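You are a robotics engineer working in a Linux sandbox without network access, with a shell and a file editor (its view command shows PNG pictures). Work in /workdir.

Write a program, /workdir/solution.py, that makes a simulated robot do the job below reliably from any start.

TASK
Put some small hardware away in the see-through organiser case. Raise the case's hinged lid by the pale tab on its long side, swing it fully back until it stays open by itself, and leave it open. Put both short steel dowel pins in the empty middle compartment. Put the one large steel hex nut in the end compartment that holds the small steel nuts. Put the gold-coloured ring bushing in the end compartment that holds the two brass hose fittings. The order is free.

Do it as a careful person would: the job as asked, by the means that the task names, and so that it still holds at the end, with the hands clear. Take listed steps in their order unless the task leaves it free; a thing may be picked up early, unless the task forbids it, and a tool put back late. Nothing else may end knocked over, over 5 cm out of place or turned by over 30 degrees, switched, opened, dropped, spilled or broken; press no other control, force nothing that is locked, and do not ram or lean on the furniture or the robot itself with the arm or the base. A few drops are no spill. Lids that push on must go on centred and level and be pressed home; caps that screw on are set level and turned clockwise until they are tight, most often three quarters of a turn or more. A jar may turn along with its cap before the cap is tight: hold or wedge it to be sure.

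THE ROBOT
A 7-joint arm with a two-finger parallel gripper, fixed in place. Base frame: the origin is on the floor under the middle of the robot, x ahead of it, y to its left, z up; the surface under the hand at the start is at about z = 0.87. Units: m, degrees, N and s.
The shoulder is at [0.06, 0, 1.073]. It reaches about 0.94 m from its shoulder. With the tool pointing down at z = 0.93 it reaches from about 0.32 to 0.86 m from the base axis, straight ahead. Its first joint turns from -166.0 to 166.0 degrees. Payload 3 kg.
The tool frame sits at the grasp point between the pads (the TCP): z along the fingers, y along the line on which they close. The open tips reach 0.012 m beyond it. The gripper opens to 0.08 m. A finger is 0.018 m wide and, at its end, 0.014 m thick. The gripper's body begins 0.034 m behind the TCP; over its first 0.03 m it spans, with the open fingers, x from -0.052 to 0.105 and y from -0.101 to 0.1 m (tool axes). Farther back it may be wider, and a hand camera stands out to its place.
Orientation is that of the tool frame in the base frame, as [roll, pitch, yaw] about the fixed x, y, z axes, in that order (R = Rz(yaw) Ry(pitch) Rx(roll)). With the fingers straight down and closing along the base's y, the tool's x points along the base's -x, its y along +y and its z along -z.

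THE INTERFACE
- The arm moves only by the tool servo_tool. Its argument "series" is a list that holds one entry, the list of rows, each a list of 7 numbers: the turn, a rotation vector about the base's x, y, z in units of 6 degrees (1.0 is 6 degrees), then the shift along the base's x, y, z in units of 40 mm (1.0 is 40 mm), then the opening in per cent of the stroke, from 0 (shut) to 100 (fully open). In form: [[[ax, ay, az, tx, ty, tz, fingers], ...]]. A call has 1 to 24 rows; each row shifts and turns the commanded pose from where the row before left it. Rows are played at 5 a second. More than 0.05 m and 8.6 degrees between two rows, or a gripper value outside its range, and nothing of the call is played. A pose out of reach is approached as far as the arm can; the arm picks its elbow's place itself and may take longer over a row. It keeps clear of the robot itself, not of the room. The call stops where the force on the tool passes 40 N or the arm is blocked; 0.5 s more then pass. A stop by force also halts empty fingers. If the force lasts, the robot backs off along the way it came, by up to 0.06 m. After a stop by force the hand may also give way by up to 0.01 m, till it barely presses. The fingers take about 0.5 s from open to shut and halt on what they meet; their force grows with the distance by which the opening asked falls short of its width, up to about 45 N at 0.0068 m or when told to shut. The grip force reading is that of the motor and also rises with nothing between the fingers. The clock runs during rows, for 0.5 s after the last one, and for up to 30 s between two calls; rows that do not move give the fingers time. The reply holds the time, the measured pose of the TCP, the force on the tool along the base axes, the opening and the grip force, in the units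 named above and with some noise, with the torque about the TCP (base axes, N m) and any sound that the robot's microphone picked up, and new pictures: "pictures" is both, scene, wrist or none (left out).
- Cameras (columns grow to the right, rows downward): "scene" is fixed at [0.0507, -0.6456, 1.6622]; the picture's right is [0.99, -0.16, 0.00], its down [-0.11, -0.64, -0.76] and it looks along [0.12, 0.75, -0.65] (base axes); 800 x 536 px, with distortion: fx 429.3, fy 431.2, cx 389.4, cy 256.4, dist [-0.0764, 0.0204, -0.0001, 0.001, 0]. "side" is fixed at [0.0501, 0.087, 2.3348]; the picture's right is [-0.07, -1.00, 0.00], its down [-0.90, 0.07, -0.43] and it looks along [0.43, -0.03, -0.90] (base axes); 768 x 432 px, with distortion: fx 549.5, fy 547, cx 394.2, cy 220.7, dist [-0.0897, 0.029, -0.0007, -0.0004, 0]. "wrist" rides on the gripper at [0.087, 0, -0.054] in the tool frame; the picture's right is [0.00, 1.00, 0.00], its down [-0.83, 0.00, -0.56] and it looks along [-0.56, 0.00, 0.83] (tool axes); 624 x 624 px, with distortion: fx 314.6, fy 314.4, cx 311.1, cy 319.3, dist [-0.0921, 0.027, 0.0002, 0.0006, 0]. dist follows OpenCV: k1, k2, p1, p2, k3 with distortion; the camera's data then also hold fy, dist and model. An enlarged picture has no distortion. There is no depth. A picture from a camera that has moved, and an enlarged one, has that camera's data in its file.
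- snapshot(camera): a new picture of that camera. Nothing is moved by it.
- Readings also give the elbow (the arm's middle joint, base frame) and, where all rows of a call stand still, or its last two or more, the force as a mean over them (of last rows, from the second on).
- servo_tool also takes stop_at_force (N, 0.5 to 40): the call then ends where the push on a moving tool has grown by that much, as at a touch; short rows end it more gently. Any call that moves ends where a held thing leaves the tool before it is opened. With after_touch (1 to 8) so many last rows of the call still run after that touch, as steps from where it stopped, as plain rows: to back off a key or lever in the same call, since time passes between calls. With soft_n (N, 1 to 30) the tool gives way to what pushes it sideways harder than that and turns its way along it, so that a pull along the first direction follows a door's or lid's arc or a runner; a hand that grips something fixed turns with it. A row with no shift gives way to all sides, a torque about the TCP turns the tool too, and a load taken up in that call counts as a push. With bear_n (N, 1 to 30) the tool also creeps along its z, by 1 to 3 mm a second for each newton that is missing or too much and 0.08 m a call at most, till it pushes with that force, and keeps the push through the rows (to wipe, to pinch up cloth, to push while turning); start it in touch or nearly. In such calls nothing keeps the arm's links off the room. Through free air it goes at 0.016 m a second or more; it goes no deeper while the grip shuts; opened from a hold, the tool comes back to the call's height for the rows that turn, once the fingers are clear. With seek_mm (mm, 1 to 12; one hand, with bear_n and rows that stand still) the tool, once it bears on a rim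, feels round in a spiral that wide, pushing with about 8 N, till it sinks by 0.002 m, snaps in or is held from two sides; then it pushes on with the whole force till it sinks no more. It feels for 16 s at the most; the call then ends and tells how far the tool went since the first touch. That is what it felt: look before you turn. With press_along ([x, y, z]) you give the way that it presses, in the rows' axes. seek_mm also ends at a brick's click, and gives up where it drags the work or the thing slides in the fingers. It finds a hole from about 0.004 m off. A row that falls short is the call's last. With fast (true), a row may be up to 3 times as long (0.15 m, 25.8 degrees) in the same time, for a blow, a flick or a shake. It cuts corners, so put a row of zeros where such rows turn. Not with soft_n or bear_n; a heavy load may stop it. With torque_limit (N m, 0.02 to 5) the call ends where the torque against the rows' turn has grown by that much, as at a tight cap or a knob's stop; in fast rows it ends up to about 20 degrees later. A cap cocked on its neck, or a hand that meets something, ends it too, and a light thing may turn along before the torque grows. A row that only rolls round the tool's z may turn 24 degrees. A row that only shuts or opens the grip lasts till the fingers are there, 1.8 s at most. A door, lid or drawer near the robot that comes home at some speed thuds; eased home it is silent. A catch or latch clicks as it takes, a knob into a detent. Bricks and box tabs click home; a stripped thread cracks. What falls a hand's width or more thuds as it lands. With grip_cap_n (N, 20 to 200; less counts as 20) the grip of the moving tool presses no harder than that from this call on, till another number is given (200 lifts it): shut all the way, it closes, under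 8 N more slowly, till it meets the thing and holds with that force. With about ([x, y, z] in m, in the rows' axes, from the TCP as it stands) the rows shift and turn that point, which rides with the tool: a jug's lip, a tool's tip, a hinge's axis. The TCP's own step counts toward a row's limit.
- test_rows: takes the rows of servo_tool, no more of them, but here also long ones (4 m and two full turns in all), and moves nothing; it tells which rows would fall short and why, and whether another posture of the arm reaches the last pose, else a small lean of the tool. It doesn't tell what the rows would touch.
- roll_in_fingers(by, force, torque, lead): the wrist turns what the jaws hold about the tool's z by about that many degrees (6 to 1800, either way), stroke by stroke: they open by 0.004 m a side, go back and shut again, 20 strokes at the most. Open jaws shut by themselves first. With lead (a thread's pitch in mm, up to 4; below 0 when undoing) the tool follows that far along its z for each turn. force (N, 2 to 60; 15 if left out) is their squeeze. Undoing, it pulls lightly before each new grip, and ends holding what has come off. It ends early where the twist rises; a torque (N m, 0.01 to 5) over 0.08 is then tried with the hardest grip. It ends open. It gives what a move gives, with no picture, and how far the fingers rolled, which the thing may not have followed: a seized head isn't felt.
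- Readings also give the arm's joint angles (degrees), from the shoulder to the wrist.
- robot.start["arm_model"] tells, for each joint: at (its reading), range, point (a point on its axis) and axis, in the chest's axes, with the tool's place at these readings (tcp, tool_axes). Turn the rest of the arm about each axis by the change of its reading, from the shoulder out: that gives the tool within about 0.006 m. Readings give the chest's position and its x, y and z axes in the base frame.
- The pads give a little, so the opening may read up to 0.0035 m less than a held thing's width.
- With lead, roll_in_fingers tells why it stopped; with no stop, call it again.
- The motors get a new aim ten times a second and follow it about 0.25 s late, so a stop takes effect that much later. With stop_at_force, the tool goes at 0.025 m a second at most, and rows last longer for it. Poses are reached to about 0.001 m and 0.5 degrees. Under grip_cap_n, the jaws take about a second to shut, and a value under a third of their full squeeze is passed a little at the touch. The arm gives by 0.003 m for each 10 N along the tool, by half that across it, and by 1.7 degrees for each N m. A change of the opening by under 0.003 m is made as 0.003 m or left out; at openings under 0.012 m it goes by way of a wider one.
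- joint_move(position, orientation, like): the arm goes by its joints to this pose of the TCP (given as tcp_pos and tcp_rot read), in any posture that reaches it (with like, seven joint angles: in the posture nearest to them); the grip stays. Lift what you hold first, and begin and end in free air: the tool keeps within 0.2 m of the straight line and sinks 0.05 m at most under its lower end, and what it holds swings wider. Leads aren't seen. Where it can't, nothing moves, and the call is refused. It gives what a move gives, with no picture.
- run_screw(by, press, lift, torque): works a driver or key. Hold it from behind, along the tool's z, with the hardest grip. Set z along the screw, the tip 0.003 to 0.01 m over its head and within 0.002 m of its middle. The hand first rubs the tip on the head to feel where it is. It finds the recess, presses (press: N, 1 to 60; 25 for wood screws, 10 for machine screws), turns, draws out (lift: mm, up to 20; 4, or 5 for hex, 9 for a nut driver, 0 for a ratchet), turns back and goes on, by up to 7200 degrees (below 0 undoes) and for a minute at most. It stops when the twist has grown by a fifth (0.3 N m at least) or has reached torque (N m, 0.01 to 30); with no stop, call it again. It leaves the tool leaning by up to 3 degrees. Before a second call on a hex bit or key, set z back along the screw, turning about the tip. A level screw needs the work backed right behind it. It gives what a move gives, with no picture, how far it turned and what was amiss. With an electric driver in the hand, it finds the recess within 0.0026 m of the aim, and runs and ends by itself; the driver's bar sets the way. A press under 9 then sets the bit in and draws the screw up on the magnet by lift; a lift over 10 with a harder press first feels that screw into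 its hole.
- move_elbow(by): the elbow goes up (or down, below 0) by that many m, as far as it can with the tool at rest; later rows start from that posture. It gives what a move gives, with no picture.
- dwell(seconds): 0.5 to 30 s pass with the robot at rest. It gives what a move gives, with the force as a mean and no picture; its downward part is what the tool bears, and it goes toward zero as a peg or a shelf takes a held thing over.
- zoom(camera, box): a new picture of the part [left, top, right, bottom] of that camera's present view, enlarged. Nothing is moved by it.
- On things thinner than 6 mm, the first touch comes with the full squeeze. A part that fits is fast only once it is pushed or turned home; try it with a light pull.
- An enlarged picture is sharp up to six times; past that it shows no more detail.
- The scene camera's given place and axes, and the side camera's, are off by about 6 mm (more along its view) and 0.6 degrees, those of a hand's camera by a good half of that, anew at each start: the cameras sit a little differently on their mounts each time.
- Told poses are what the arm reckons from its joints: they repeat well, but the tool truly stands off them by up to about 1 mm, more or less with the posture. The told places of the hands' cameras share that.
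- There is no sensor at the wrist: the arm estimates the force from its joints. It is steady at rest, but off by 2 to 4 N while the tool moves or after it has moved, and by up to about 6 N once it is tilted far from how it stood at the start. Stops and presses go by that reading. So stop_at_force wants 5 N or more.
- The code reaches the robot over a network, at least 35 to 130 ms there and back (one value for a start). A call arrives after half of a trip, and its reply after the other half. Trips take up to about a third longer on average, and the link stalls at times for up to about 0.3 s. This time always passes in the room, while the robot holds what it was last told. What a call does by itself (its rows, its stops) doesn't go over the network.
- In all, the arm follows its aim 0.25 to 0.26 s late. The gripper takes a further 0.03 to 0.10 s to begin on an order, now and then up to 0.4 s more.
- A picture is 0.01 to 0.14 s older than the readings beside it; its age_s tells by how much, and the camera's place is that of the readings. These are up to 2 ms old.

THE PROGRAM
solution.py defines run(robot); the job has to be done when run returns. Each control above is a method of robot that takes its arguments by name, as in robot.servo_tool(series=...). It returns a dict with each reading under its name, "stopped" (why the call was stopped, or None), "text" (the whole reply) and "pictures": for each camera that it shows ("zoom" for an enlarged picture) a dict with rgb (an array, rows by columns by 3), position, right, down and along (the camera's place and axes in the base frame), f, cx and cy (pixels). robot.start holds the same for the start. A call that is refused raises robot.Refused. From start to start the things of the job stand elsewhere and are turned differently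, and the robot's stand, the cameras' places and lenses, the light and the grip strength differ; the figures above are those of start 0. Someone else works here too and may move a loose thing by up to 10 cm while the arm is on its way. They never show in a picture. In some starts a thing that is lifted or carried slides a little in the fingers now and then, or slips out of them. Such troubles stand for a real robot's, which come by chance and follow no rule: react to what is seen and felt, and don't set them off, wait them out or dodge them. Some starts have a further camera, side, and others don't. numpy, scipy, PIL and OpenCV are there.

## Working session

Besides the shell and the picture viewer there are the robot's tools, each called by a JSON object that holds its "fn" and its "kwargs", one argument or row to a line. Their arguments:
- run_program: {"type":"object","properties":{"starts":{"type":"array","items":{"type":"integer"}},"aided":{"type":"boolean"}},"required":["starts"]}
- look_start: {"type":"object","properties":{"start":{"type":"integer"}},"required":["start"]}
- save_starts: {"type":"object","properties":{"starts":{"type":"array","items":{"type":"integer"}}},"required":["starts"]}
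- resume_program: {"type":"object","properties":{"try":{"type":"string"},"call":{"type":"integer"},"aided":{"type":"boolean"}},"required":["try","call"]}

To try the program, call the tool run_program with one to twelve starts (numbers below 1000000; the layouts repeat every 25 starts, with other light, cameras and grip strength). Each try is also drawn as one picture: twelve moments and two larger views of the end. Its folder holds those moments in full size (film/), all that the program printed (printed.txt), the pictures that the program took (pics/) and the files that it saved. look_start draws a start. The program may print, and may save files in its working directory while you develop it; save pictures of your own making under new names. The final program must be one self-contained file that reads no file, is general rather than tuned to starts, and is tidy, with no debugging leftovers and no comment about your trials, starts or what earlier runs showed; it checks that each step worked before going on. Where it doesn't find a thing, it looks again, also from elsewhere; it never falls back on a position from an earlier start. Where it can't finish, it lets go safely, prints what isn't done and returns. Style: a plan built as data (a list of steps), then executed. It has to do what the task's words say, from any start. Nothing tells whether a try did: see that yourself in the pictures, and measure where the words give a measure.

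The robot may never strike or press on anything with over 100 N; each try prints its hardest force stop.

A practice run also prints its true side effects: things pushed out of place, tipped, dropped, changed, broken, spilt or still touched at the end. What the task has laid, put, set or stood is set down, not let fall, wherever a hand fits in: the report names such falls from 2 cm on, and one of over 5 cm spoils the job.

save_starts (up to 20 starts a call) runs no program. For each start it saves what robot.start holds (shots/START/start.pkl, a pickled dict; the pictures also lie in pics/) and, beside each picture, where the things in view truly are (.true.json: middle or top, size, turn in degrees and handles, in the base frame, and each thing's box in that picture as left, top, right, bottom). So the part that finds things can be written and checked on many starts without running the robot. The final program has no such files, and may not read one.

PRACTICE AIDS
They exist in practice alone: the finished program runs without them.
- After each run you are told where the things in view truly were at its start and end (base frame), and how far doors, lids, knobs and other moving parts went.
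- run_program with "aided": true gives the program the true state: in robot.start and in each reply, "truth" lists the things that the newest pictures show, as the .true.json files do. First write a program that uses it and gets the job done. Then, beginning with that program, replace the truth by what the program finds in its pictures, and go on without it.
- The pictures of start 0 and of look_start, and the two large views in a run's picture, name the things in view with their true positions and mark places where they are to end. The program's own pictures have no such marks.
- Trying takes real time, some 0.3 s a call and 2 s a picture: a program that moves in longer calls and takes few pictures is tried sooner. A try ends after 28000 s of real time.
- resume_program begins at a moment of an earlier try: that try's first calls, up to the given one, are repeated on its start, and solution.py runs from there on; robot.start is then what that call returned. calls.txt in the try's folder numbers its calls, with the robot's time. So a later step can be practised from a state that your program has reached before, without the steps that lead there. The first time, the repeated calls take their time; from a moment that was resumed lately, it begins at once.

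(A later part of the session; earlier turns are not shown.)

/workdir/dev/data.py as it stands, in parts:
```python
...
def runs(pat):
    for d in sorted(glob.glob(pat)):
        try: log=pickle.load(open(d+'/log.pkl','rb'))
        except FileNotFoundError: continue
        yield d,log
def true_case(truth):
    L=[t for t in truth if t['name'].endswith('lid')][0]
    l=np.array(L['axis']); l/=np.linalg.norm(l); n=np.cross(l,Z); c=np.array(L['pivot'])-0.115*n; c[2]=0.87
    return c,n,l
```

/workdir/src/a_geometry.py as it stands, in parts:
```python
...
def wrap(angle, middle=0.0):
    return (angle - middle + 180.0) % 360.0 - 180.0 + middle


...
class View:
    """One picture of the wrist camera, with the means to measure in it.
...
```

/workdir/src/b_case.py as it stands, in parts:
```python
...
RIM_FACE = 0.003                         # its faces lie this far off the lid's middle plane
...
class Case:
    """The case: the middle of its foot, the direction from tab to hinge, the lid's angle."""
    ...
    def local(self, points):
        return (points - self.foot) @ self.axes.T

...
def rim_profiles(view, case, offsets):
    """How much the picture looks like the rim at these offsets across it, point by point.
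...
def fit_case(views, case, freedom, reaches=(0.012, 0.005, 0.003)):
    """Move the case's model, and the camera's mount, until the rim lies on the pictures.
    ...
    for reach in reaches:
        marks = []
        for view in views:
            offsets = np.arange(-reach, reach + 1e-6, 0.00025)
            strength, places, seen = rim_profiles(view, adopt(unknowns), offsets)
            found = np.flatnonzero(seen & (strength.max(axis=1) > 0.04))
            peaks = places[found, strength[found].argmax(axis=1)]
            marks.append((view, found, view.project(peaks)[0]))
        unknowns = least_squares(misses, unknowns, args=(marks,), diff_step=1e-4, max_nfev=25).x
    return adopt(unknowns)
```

```bash
cd /workdir; cat dev/base.py dev/kin.py dev/data.py dev/mont.py; cat /tmp/t.py; cat solution.py; nproc; free -g
```

```text
import numpy as np, cv2, pickle
from scipy.spatial.transform import Rotation as Rot

def rot_of(r): return Rot.from_euler('xyz', r['tcp_rot'], degrees=True).as_matrix()
def frame(z, x):
    z=np.array(z,float); z/=np.linalg.norm(z); x=np.array(x,float); x=x-z*(x@z); x/=np.linalg.norm(x)
    return np.column_stack([x,np.cross(z,x),z])
class Arm:
    def __init__(s, robot):
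        s.robot=robot; s.r=robot.start; s.open=min(100,s.r['finger_gap']/0.08*100)
    @property
    def p(s): return np.array(s.r['tcp_pos'])
    @property
    def R(s): return rot_of(s.r)
    def path(s, poses, step=0.04, turn=7.0, opening=None, pictures=None, **kw):
        if opening is not None: s.open=opening
        rows=[]; p,R=s.p,s.R
        for q,Q in poses:
            q=np.array(q,float); Q=R if Q is None else Q
            w=Rot.from_matrix(Q@R.T).as_rotvec(degrees=True)
            n=max(1,int(np.ceil(max(np.linalg.norm(q-p)/step,np.linalg.norm(w)/turn))))
            rows+= [[*(w/n/6),*((q-p)/n/0.04),s.open]]*n
            p,R=q,Q
        rows=[[float(v) for v in r] for r in rows]
        for i in range(0,len(rows),24):
            k=dict(kw)
            if pictures and i+24>=len(rows): k['pictures']=pictures
            s.r=s.robot.servo_tool(series=[rows[i:i+24]],**k)
            if s.r['stopped']: print('STOPPED',s.r['stopped']); break
        return s.r
    def go(s,p,R=None,**kw): return s.path([(p,R)],**kw)
    def grip(s,o,**kw):
        s.open=o; s.r=s.robot.servo_tool(series=[[[0,0,0,0,0,0,float(o)]]],**kw); return s.r
    def show(s,tag=''):
        r=s.r; print(tag,'t',r['clock'],'p',r['tcp_pos'],'rot',r['tcp_rot'],'F',r['force'],'T',r['ft_torque'],'gap',r['finger_gap'],r['grip_force'],'q',r['joint angles'])
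def project(c,P):
    P=np.atleast_2d(P)-c['position']
    x=P@c['right']/(P@c['along']); y=P@c['down']/(P@c['along'])
    k1,k2,p1,p2,k3=c.get('dist',np.zeros(5)); r2=x*x+y*y; g=1+r2*(k1+r2*(k2+r2*k3))
    return np.column_stack([c['f']*(x*g+2*p1*x*y+p2*(r2+2*x*x))+c['cx'], c.get('fy',c['f'])*(y*g+p1*(r2+2*y*y)+2*p2*x*y)+c['cy']])
def load(path):
    import json
    c=json.load(open(path.replace('.png','.json')))
    c={k:(np.array(v) if isinstance(v,list) else v) for k,v in c.items()}
    c['rgb']=cv2.imread(path)[:,:,::-1].copy(); return c
def rays(c,uv):
    uv=np.atleast_2d(np.array(uv,float))
    K=np.array([[c['f'],0,c['cx']],[0,c.get('fy',c['f']),c['cy']],[0,0,1]])
    n=cv2.undistortPointsIter(uv[:,None],K,np.array(c.get('dist',np.zeros(5)),float),None,None,(3,30,1e-8))[:,0]
    return n[:,:1]*c['right']+n[:,1:]*c['down']+c['along']
def onz(c,uv,z):
    d=rays(c,uv); return c['position']+d*((z-c['position'][2])/d[:,2])[:,None]
def ortho(c,o,ex,ey,w,h,res):
    o,ex,ey=map(np.array,(o,ex,ey))
    j,i=np.meshgrid(np.arange(int(w/res)),np.arange(int(h/res)))
    P=o+(j.ravel()[:,None]*res)*ex+(i.ravel()[:,None]*res)*ey
    uv=project(c,P).reshape(*j.shape,2).astype(np.float32)
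    return cv2.remap(c['rgb'],uv[...,0],uv[...,1],cv2.INTER_CUBIC)
import numpy as np, pickle
from scipy.spatial.transform import Rotation as Rot
def rotm(a,t):
    K=np.array([[0,-a[2],a[1]],[a[2],0,-a[0]],[-a[1],a[0],0]]); return np.eye(3)+np.sin(t)*K+(1-np.cos(t))*K@K
class Kin:
    def __init__(s,start):
        m=start['arm_model']; s.at=np.radians(m['at']); s.lo,s.hi=np.radians(m['range']).T
        c=np.array(start['chest position'])
        s.pt=np.array(m['point'])+c; s.ax=np.array(m['axis']); s.ax/=np.linalg.norm(s.ax,axis=1)[:,None]
        s.tcp=np.array(m['tcp'])+c; s.R0=np.array(m['tool_axes']).T
    def fk(s,q):
        R=np.eye(3);t=np.zeros(3);P=[];A=[]
        for i in range(7):
            P.append(R@s.pt[i]+t);A.append(R@s.ax[i])
            Ri=rotm(s.ax[i],q[i]-s.at[i]); t=t+R@(s.pt[i]-Ri@s.pt[i]); R=R@Ri
        return R@s.tcp+t,R@s.R0,np.array(P),np.array(A)
    def ik(s,p,Q,q,it=60,null=0.3):
        q=q.copy(); mid=(s.lo+s.hi)/2; half=(s.hi-s.lo)/2
        for k in range(it):
            x,R,P,A=s.fk(q)
            e=np.r_[p-x,0.3*Rot.from_matrix(Q@R.T).as_rotvec()]
            J=np.vstack([np.cross(A,x-P).T,0.3*A.T])
            Ji=J.T@np.linalg.inv(J@J.T+1e-4*np.eye(6))
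            g=-null*((q-mid)/half)**5*(k<it-8)
            dq=Ji@e+(np.eye(7)-Ji@J)@g
            dq*=min(1,0.25/np.abs(dq).max()) if np.abs(dq).max()>0 else 1
            q=np.clip(q+dq,s.lo,s.hi)
        return q,np.linalg.norm(e)
import pickle,glob,numpy as np
Z=np.array([0,0,1.])
def runs(pat):
    for d in sorted(glob.glob(pat)):
        try: log=pickle.load(open(d+'/log.pkl','rb'))
        except FileNotFoundError: continue
        yield d,log
def true_case(truth):
    L=[t for t in truth if t['name'].endswith('lid')][0]
    l=np.array(L['axis']); l/=np.linalg.norm(l); n=np.cross(l,Z); c=np.array(L['pivot'])-0.115*n; c[2]=0.87
    return c,n,l
import sys,cv2,numpy as np
# usage: mont.py out cols width files...
out,cols,w=sys.argv[1],int(sys.argv[2]),int(sys.argv[3]); ims=[cv2.imread(f) for f in sys.argv[4:]]
ims=[cv2.resize(i,(w,int(w*i.shape[0]/i.shape[1])),interpolation=cv2.INTER_AREA if i.shape[1]>w else cv2.INTER_CUBIC) for i in ims]
for i,f in zip(ims,sys.argv[4:]): cv2.putText(i,f.split('/')[-1][:-4],(3,14),0,0.45,(0,255,255),1)
rows=[]
for k in range(0,len(ims),cols):
    g=ims[k:k+cols]; h=max(i.shape[0] for i in g); r=np.zeros((h,w*cols,3),np.uint8)
    for j,i in enumerate(g): r[:i.shape[0],j*w:(j+1)*w]=i
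    rows.append(r)
cv2.imwrite(out,np.vstack(rows))
import time
exec(open('src/a_geometry.py').read()); exec(open('src/b_case.py').read()); exec(open('dev/data.py').read())
np.set_printoptions(precision=1,suppress=True,linewidth=200)
for d,log in runs('runs/008_*'):
    c,n,l=true_case(log[-1]['truth']); yaw=np.degrees(np.arctan2(n[1],n[0])); T=Case(c,yaw)
    mount=np.zeros(6); out=[]; t0=time.time(); best=(0,None)
    for e in log:
        if e['tag']=='ring':
            v=View(e['pic'],mount,e['gap']); s,C=search_case(v)
            out.append(f"{s:.2f}/{np.linalg.norm(C.foot-c)*1000:.0f}/{wrap(C.yaw-yaw):.0f}/{tab_contrast(v,C):.2f}")
            if s>best[0]: best=(s,C)
    t1=time.time()
    vs=[View(e['pic'],mount,e['gap']) for e in log if e['tag']=='case']
    C=fit_case(vs,best[1],[0.02,0.02,0.002,3,0,0.003,0.4])
    print(d[-2:],*out,'| err',T.local(C.foot)*1000,'%.2f'%wrap(C.yaw-yaw),'mount',mount[:3]*1000,np.degrees(mount[3:]),np.array([rim_share(v,C)*100 for v in vs]).astype(int),'%.1f %.1f'%(t1-t0,time.time()-t1))
import numpy as np, json
exec(open('/workdir/dev/base.py').read())
Z=np.array([0,0,1.]); S=np.array([0.06,0,0])
def th(r,name): return [t for t in r['truth'] if name in t['name']]
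def u(a): return np.array([np.cos(np.radians(a)),np.sin(np.radians(a)),0])
def hand(h,lean=0): return frame(-Z,-u(h))@Rot.from_rotvec([0,lean,0],degrees=True).as_matrix()
def run(robot):
    a=Arm(robot); log=[]
    L=th(robot.start,'lid')[0]; piv=np.array(L['pivot']); l=np.array(L['axis']); l/=np.linalg.norm(l); n=np.cross(l,Z)
    c=piv-0.115*n; c[2]=0.87; yaw=np.degrees(np.arctan2(n[1],n[0]))
    def keep(tag,r,cam='wrist'):
        p=r['pictures'][cam]; log.append(dict(tag=tag,pic=p,truth=r['truth'],tcp=a.r['tcp_pos'],rot=a.r['tcp_rot'],gap=a.r['finger_gap'])); return p
    def look(tag,poses):
        a.path(poses); a.path([(a.p,a.R)],pictures='wrist'); return keep(tag,a.r)
    def arc(az,r,z,h=0):
        a0=np.degrees(np.arctan2(a.p[1],a.p[0]-0.06)); h0=np.degrees(np.arctan2(-a.R[1,0],-a.R[0,0]))-a0; h0=(h0+135)%360-135
        r0=np.hypot(a.p[0]-0.06,a.p[1]); k=int(max(abs(az-a0),abs(az+h-a0-h0))/21)+1
        return [(S+u(a0+(az-a0)*f)*(r0+(r-r0)*f)+Z*(a.p[2]+(z-a.p[2])*f),hand(a0+(az-a0)*f+h0+(h-h0)*f)) for f in np.arange(1,k+1)/k]
    parts=[t for t in robot.start['truth'] if t['name'] in('dowel pin','hex nut','bronze bushing') and t['foot_top_z'][0]<0.872]
    for d in (-35,0,35,70):
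        p=look('ring',arc(yaw+d,0.46,1.28))
        for t in parts:
            uv=project(p,t['centre'])[0]; dist=np.linalg.norm(np.array(t['centre'])-p['position'])
            az=np.degrees(np.arctan2(t['centre'][1],t['centre'][0]-0.06))
            if abs(az-yaw-d)<18 or (d==70 and az-yaw>70):
                h=52
                keep('zoom '+t['name'],robot.zoom(camera='wrist',box=[int(uv[0]-h),int(uv[1]-h),int(uv[0]+h),int(uv[1]+h)]),'zoom')
    for t in parts[:4]:
        P=np.array(t['centre']); az=np.degrees(np.arctan2(P[1],P[0]-0.06)); r=min(np.hypot(P[0]-0.06,P[1]),0.68)
        look('hover '+t['name'],arc(az,r,1.02))
    a.path(arc(np.degrees(np.arctan2(a.p[1],a.p[0]-0.06)),0.46,1.2))
    a.path(arc(yaw,0.46,1.2))
    look('case',[(c+0.33*Z,hand(yaw))])
    look('case',[(c+0.35*Z-0.04*l,hand(yaw+90))])
    look('case',[(c+0.35*Z,hand(yaw)),(c+0.35*Z+0.04*l,hand(yaw-90))])
    look('case',[(c+0.30*Z-0.14*n-0.05*l,hand(yaw-90,35))])
    pickle.dump(log,open('log.pkl','wb'))
2
               total        used        free      shared  buff/cache   available
Mem:               3           0           3           0           0           3
Swap:              0           0           0
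```

View /workdir/start0/pics/000_scene.png

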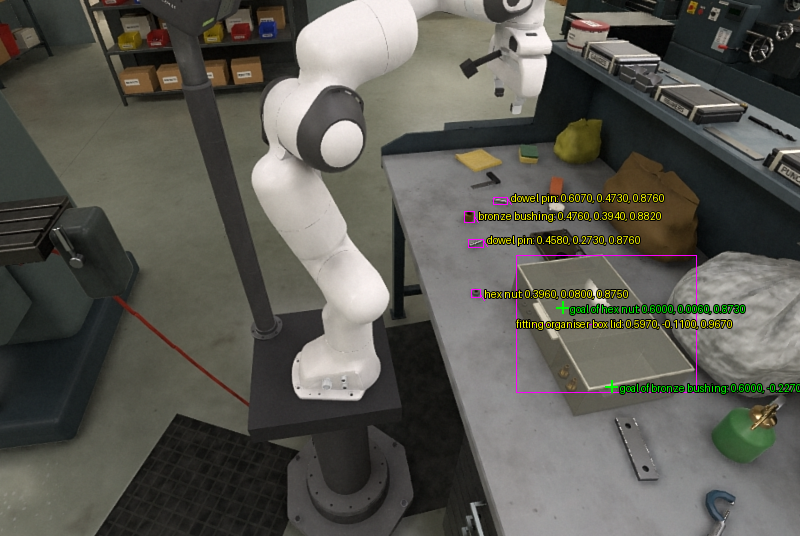

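```bash
cd /workdir; cat > /tmp/m.py <<'E'
exec(open('dev/data.py').read())
import cv2
ims=[]
for d,log in list(runs('runs/008_*'))[:3]:
    ims.append(np.hstack([cv2.resize(e['pic']['rgb'][:,:,::-1],(480,480),interpolation=cv2.INTER_AREA) for e in log if e['tag']=='ring']))
cv2.imwrite('/tmp/o.png',np.vstack(ims))
for t in log[0]['truth']: print({k:v for k,v in t.items()})
E
python3 /tmp/m.py | cut -c1-330
```

```text
{'name': 'fitting organiser box lid', 'centre': [0.465, 0.38, 0.967], 'handles': [[0.379, 0.294, 0.966]], 'moves': 'turns', 'axis': [-0.71, 0.71, 0.0], 'pivot': [0.548, 0.463, 0.967], 'now': -0.0, 'shut_open': [0.0, 150.0]}
{'name': 'dowel pin', 'centre': [0.042, 0.704, 0.876], 'size': [0.045, 0.012, 0.012], 'yaw': -18.0, 'tilt': 0, 'foot_top_z': [0.87, 0.882]}
{'name': 'fitting organiser box middle compartment', 'top': [0.467, 0.382, 0.873], 'size': [0.107, 0.218], 'yaw': -45.0}
{'name': 'dowel pin', 'centre': [0.115, 0.841, 0.876], 'size': [0.045, 0.012, 0.012], 'yaw': 165.0, 'tilt': 0, 'foot_top_z': [0.87, 0.882]}
{'name': 'hex nut', 'centre': [0.063, 0.779, 0.875], 'size': [0.022, 0.019, 0.01], 'yaw': -138.0, 'tilt': 0, 'foot_top_z': [0.87, 0.88]}
{'name': 'bronze bushing', 'centre': [0.262, 0.537, 0.882], 'size': [0.028, 0.028, 0.025], 'yaw': -123.0, 'tilt': 0, 'foot_top_z': [0.87, 0.895]}
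{'name': 'fitting organiser box right compartment', 'top': [0.549, 0.299, 0.873], 'size': [0.107, 0.218], 'yaw': -45.0}
{'name': 'hose fitting', 'centre': [0.482, 0.234, 0.891], 'size': [0.024, 0.021, 0.036], 'yaw': -44.0, 'tilt': 0, 'foot_top_z': [0.873, 0.909]}
{'name': 'steel link', 'centre': [0.629, 0.177, 0.875], 'size': [0.12, 0.035, 0.01], 'yaw': -55.0, 'tilt': 0, 'foot_top_z': [0.87, 0.88]}
{'name': 'hose fitting', 'centre': [0.458, 0.258, 0.891], 'size': [0.024, 0.021, 0.036], 'yaw': -38.0, 'tilt': 0, 'foot_top_z': [0.873, 0.909]}
```

View /tmp/o.png

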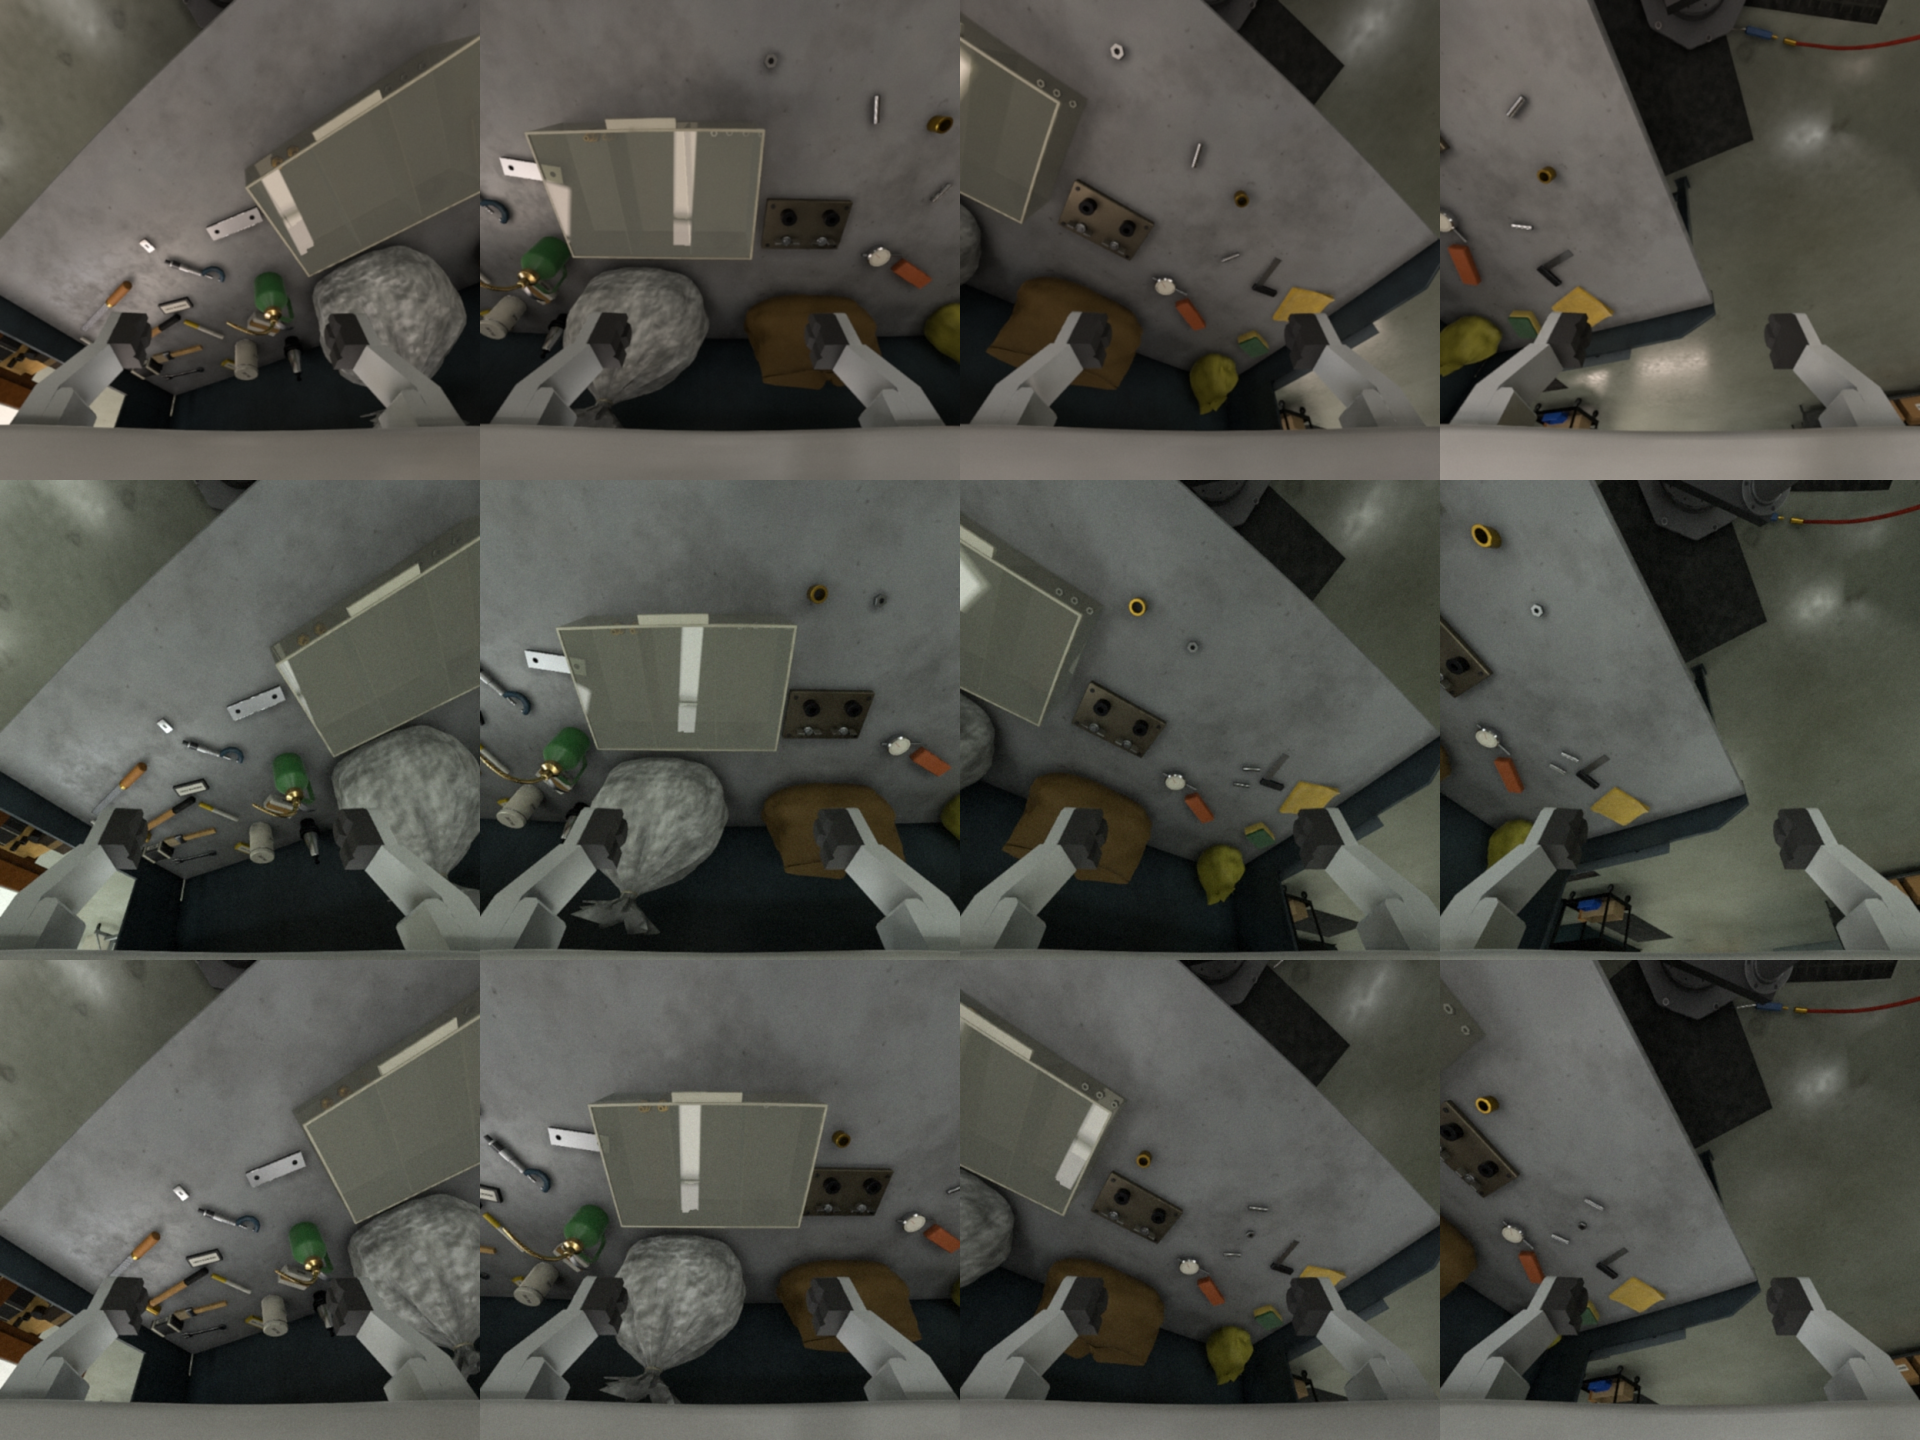

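```bash
cd /workdir; cat > /tmp/m.py <<'E'
exec(open('dev/data.py').read())
import cv2
ims=[]
for d,log in list(runs('runs/008_*')):
    z=[e for e in log if e['tag'].startswith('zoom')]
    z.sort(key=lambda e:e['tag'])
    for e in z[:4]: ims.append(cv2.resize(e['pic']['rgb'][112:512,112:512,::-1],(240,240),interpolation=cv2.INTER_AREA))
    for k in range(4-len(z[:4])): ims.append(np.zeros((240,240,3),np.uint8))
cv2.imwrite('/tmp/o.png',np.vstack([np.hstack(ims[i:i+8]) for i in range(0,48,8)]))
E
python3 /tmp/m.py | cut -c1-330
```

```text
(no output)
```

View /tmp/o.png

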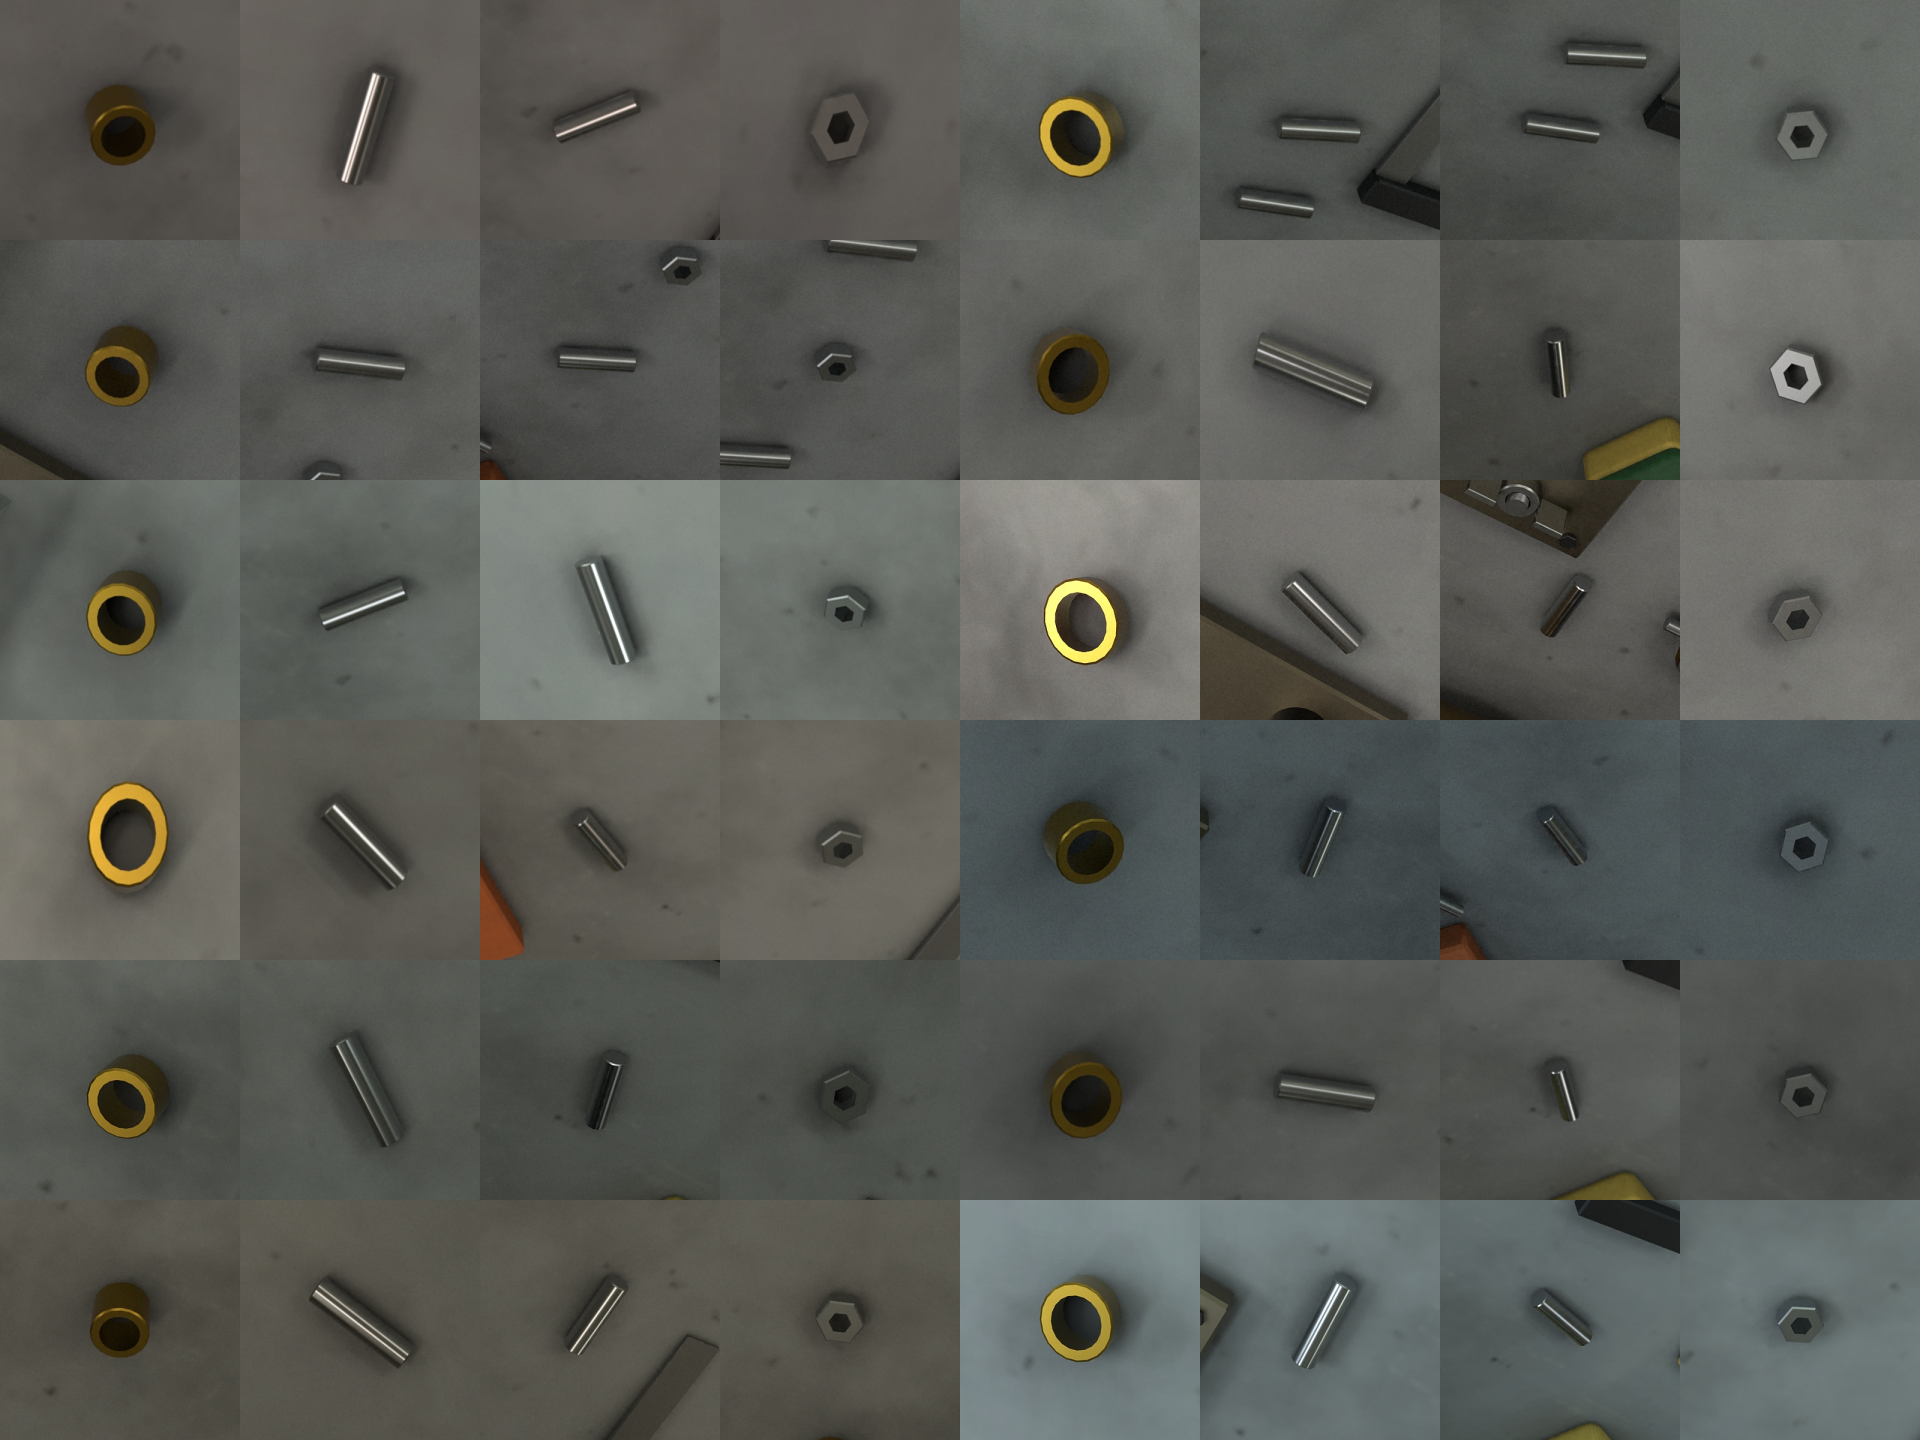

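```bash
cd /workdir; sed -i 's/, diff_step=1e-4, max_nfev=25/, max_nfev=25/' src/b_case.py
cat > /tmp/t2.py <<'E'
import time
exec(open('src/a_geometry.py').read()); exec(open('src/b_case.py').read()); exec(open('dev/data.py').read())
np.set_printoptions(precision=1,suppress=True,linewidth=200)
D=list(runs('runs/008_*'))
for rh,rf in (((0.113,0.173),0.003),((0.1135,0.1735),0.003),((0.114,0.174),0.003),((0.1135,0.1735),0.002),((0.113,0.173),0.002),((0.1125,0.1725),0.003)):
    RIM_HALF=np.array(rh); RIM_FACE=rf; E=[];res=[]
    for d,log in D:
        c,n,l=true_case(log[-1]['truth']); yaw=np.degrees(np.arctan2(n[1],n[0])); T=Case(c,yaw)
        mount=np.zeros(6)
        vs=[View(e['pic'],mount,e['gap']) for e in log if e['tag']=='case']
        C=fit_case(vs,Case(c+[0.004,0.003,0],yaw+1),[0.02,0.02,0.005,3,0,0.003,0.4])
        E.append(np.r_[T.local(C.foot)*1000,wrap(C.yaw-yaw),mount[:3]*1000,np.degrees(mount[3:])])
        off=np.arange(-0.003,0.003001,0.00025)
        for v in vs:
            s,_,seen=rim_profiles(v,C,off); ok=seen&(s.max(1)>0.04); res+=list(np.abs(off[s[ok].argmax(1)]))
    E=np.array(E); print(rh,rf,'mean',E.mean(0),'sd',E.std(0),'res %.3f'%(np.mean(res)*1000))
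E
python3 /tmp/t2.py
```

```text
(0.113, 0.173) 0.003 mean [-0.   0.1  2.   0.2  1.   0.3  0.6  0.   0.  -0.2] sd [0.9 0.6 1.  0.2 1.2 2.  2.5 0.2 0.2 0.2] res 0.175
(0.1135, 0.1735) 0.003 mean [ 0.   0.1  0.9  0.   0.9  0.2  0.5  0.  -0.  -0. ] sd [0.9 0.6 1.  0.3 1.2 2.  2.5 0.2 0.2 0.2] res 0.140
(0.114, 0.174) 0.003 mean [ 0.1  0.1 -0.3 -0.2  0.8 -0.   0.5  0.1 -0.1  0.2] sd [0.9 0.6 1.  0.3 1.3 2.  2.5 0.2 0.2 0.2] res 0.175
(0.1135, 0.1735) 0.002 mean [ 0.   0.1  1.9  0.   1.   0.2  0.5  0.  -0.  -0. ] sd [0.9 0.6 1.  0.2 1.2 1.9 2.5 0.2 0.2 0.2] res 0.142
(0.113, 0.173) 0.002 mean [-0.   0.1  3.   0.2  1.1  0.3  0.6  0.   0.  -0.2] sd [0.9 0.6 1.  0.2 1.2 1.9 2.5 0.2 0.2 0.2] res 0.176
(0.1125, 0.1725) 0.003 mean [-0.   0.   3.   0.4  1.1  0.5  0.8  0.   0.1 -0.4] sd [0.9 0.6 0.9 0.2 1.2 1.9 2.5 0.2 0.2 0.2] res 0.248
```

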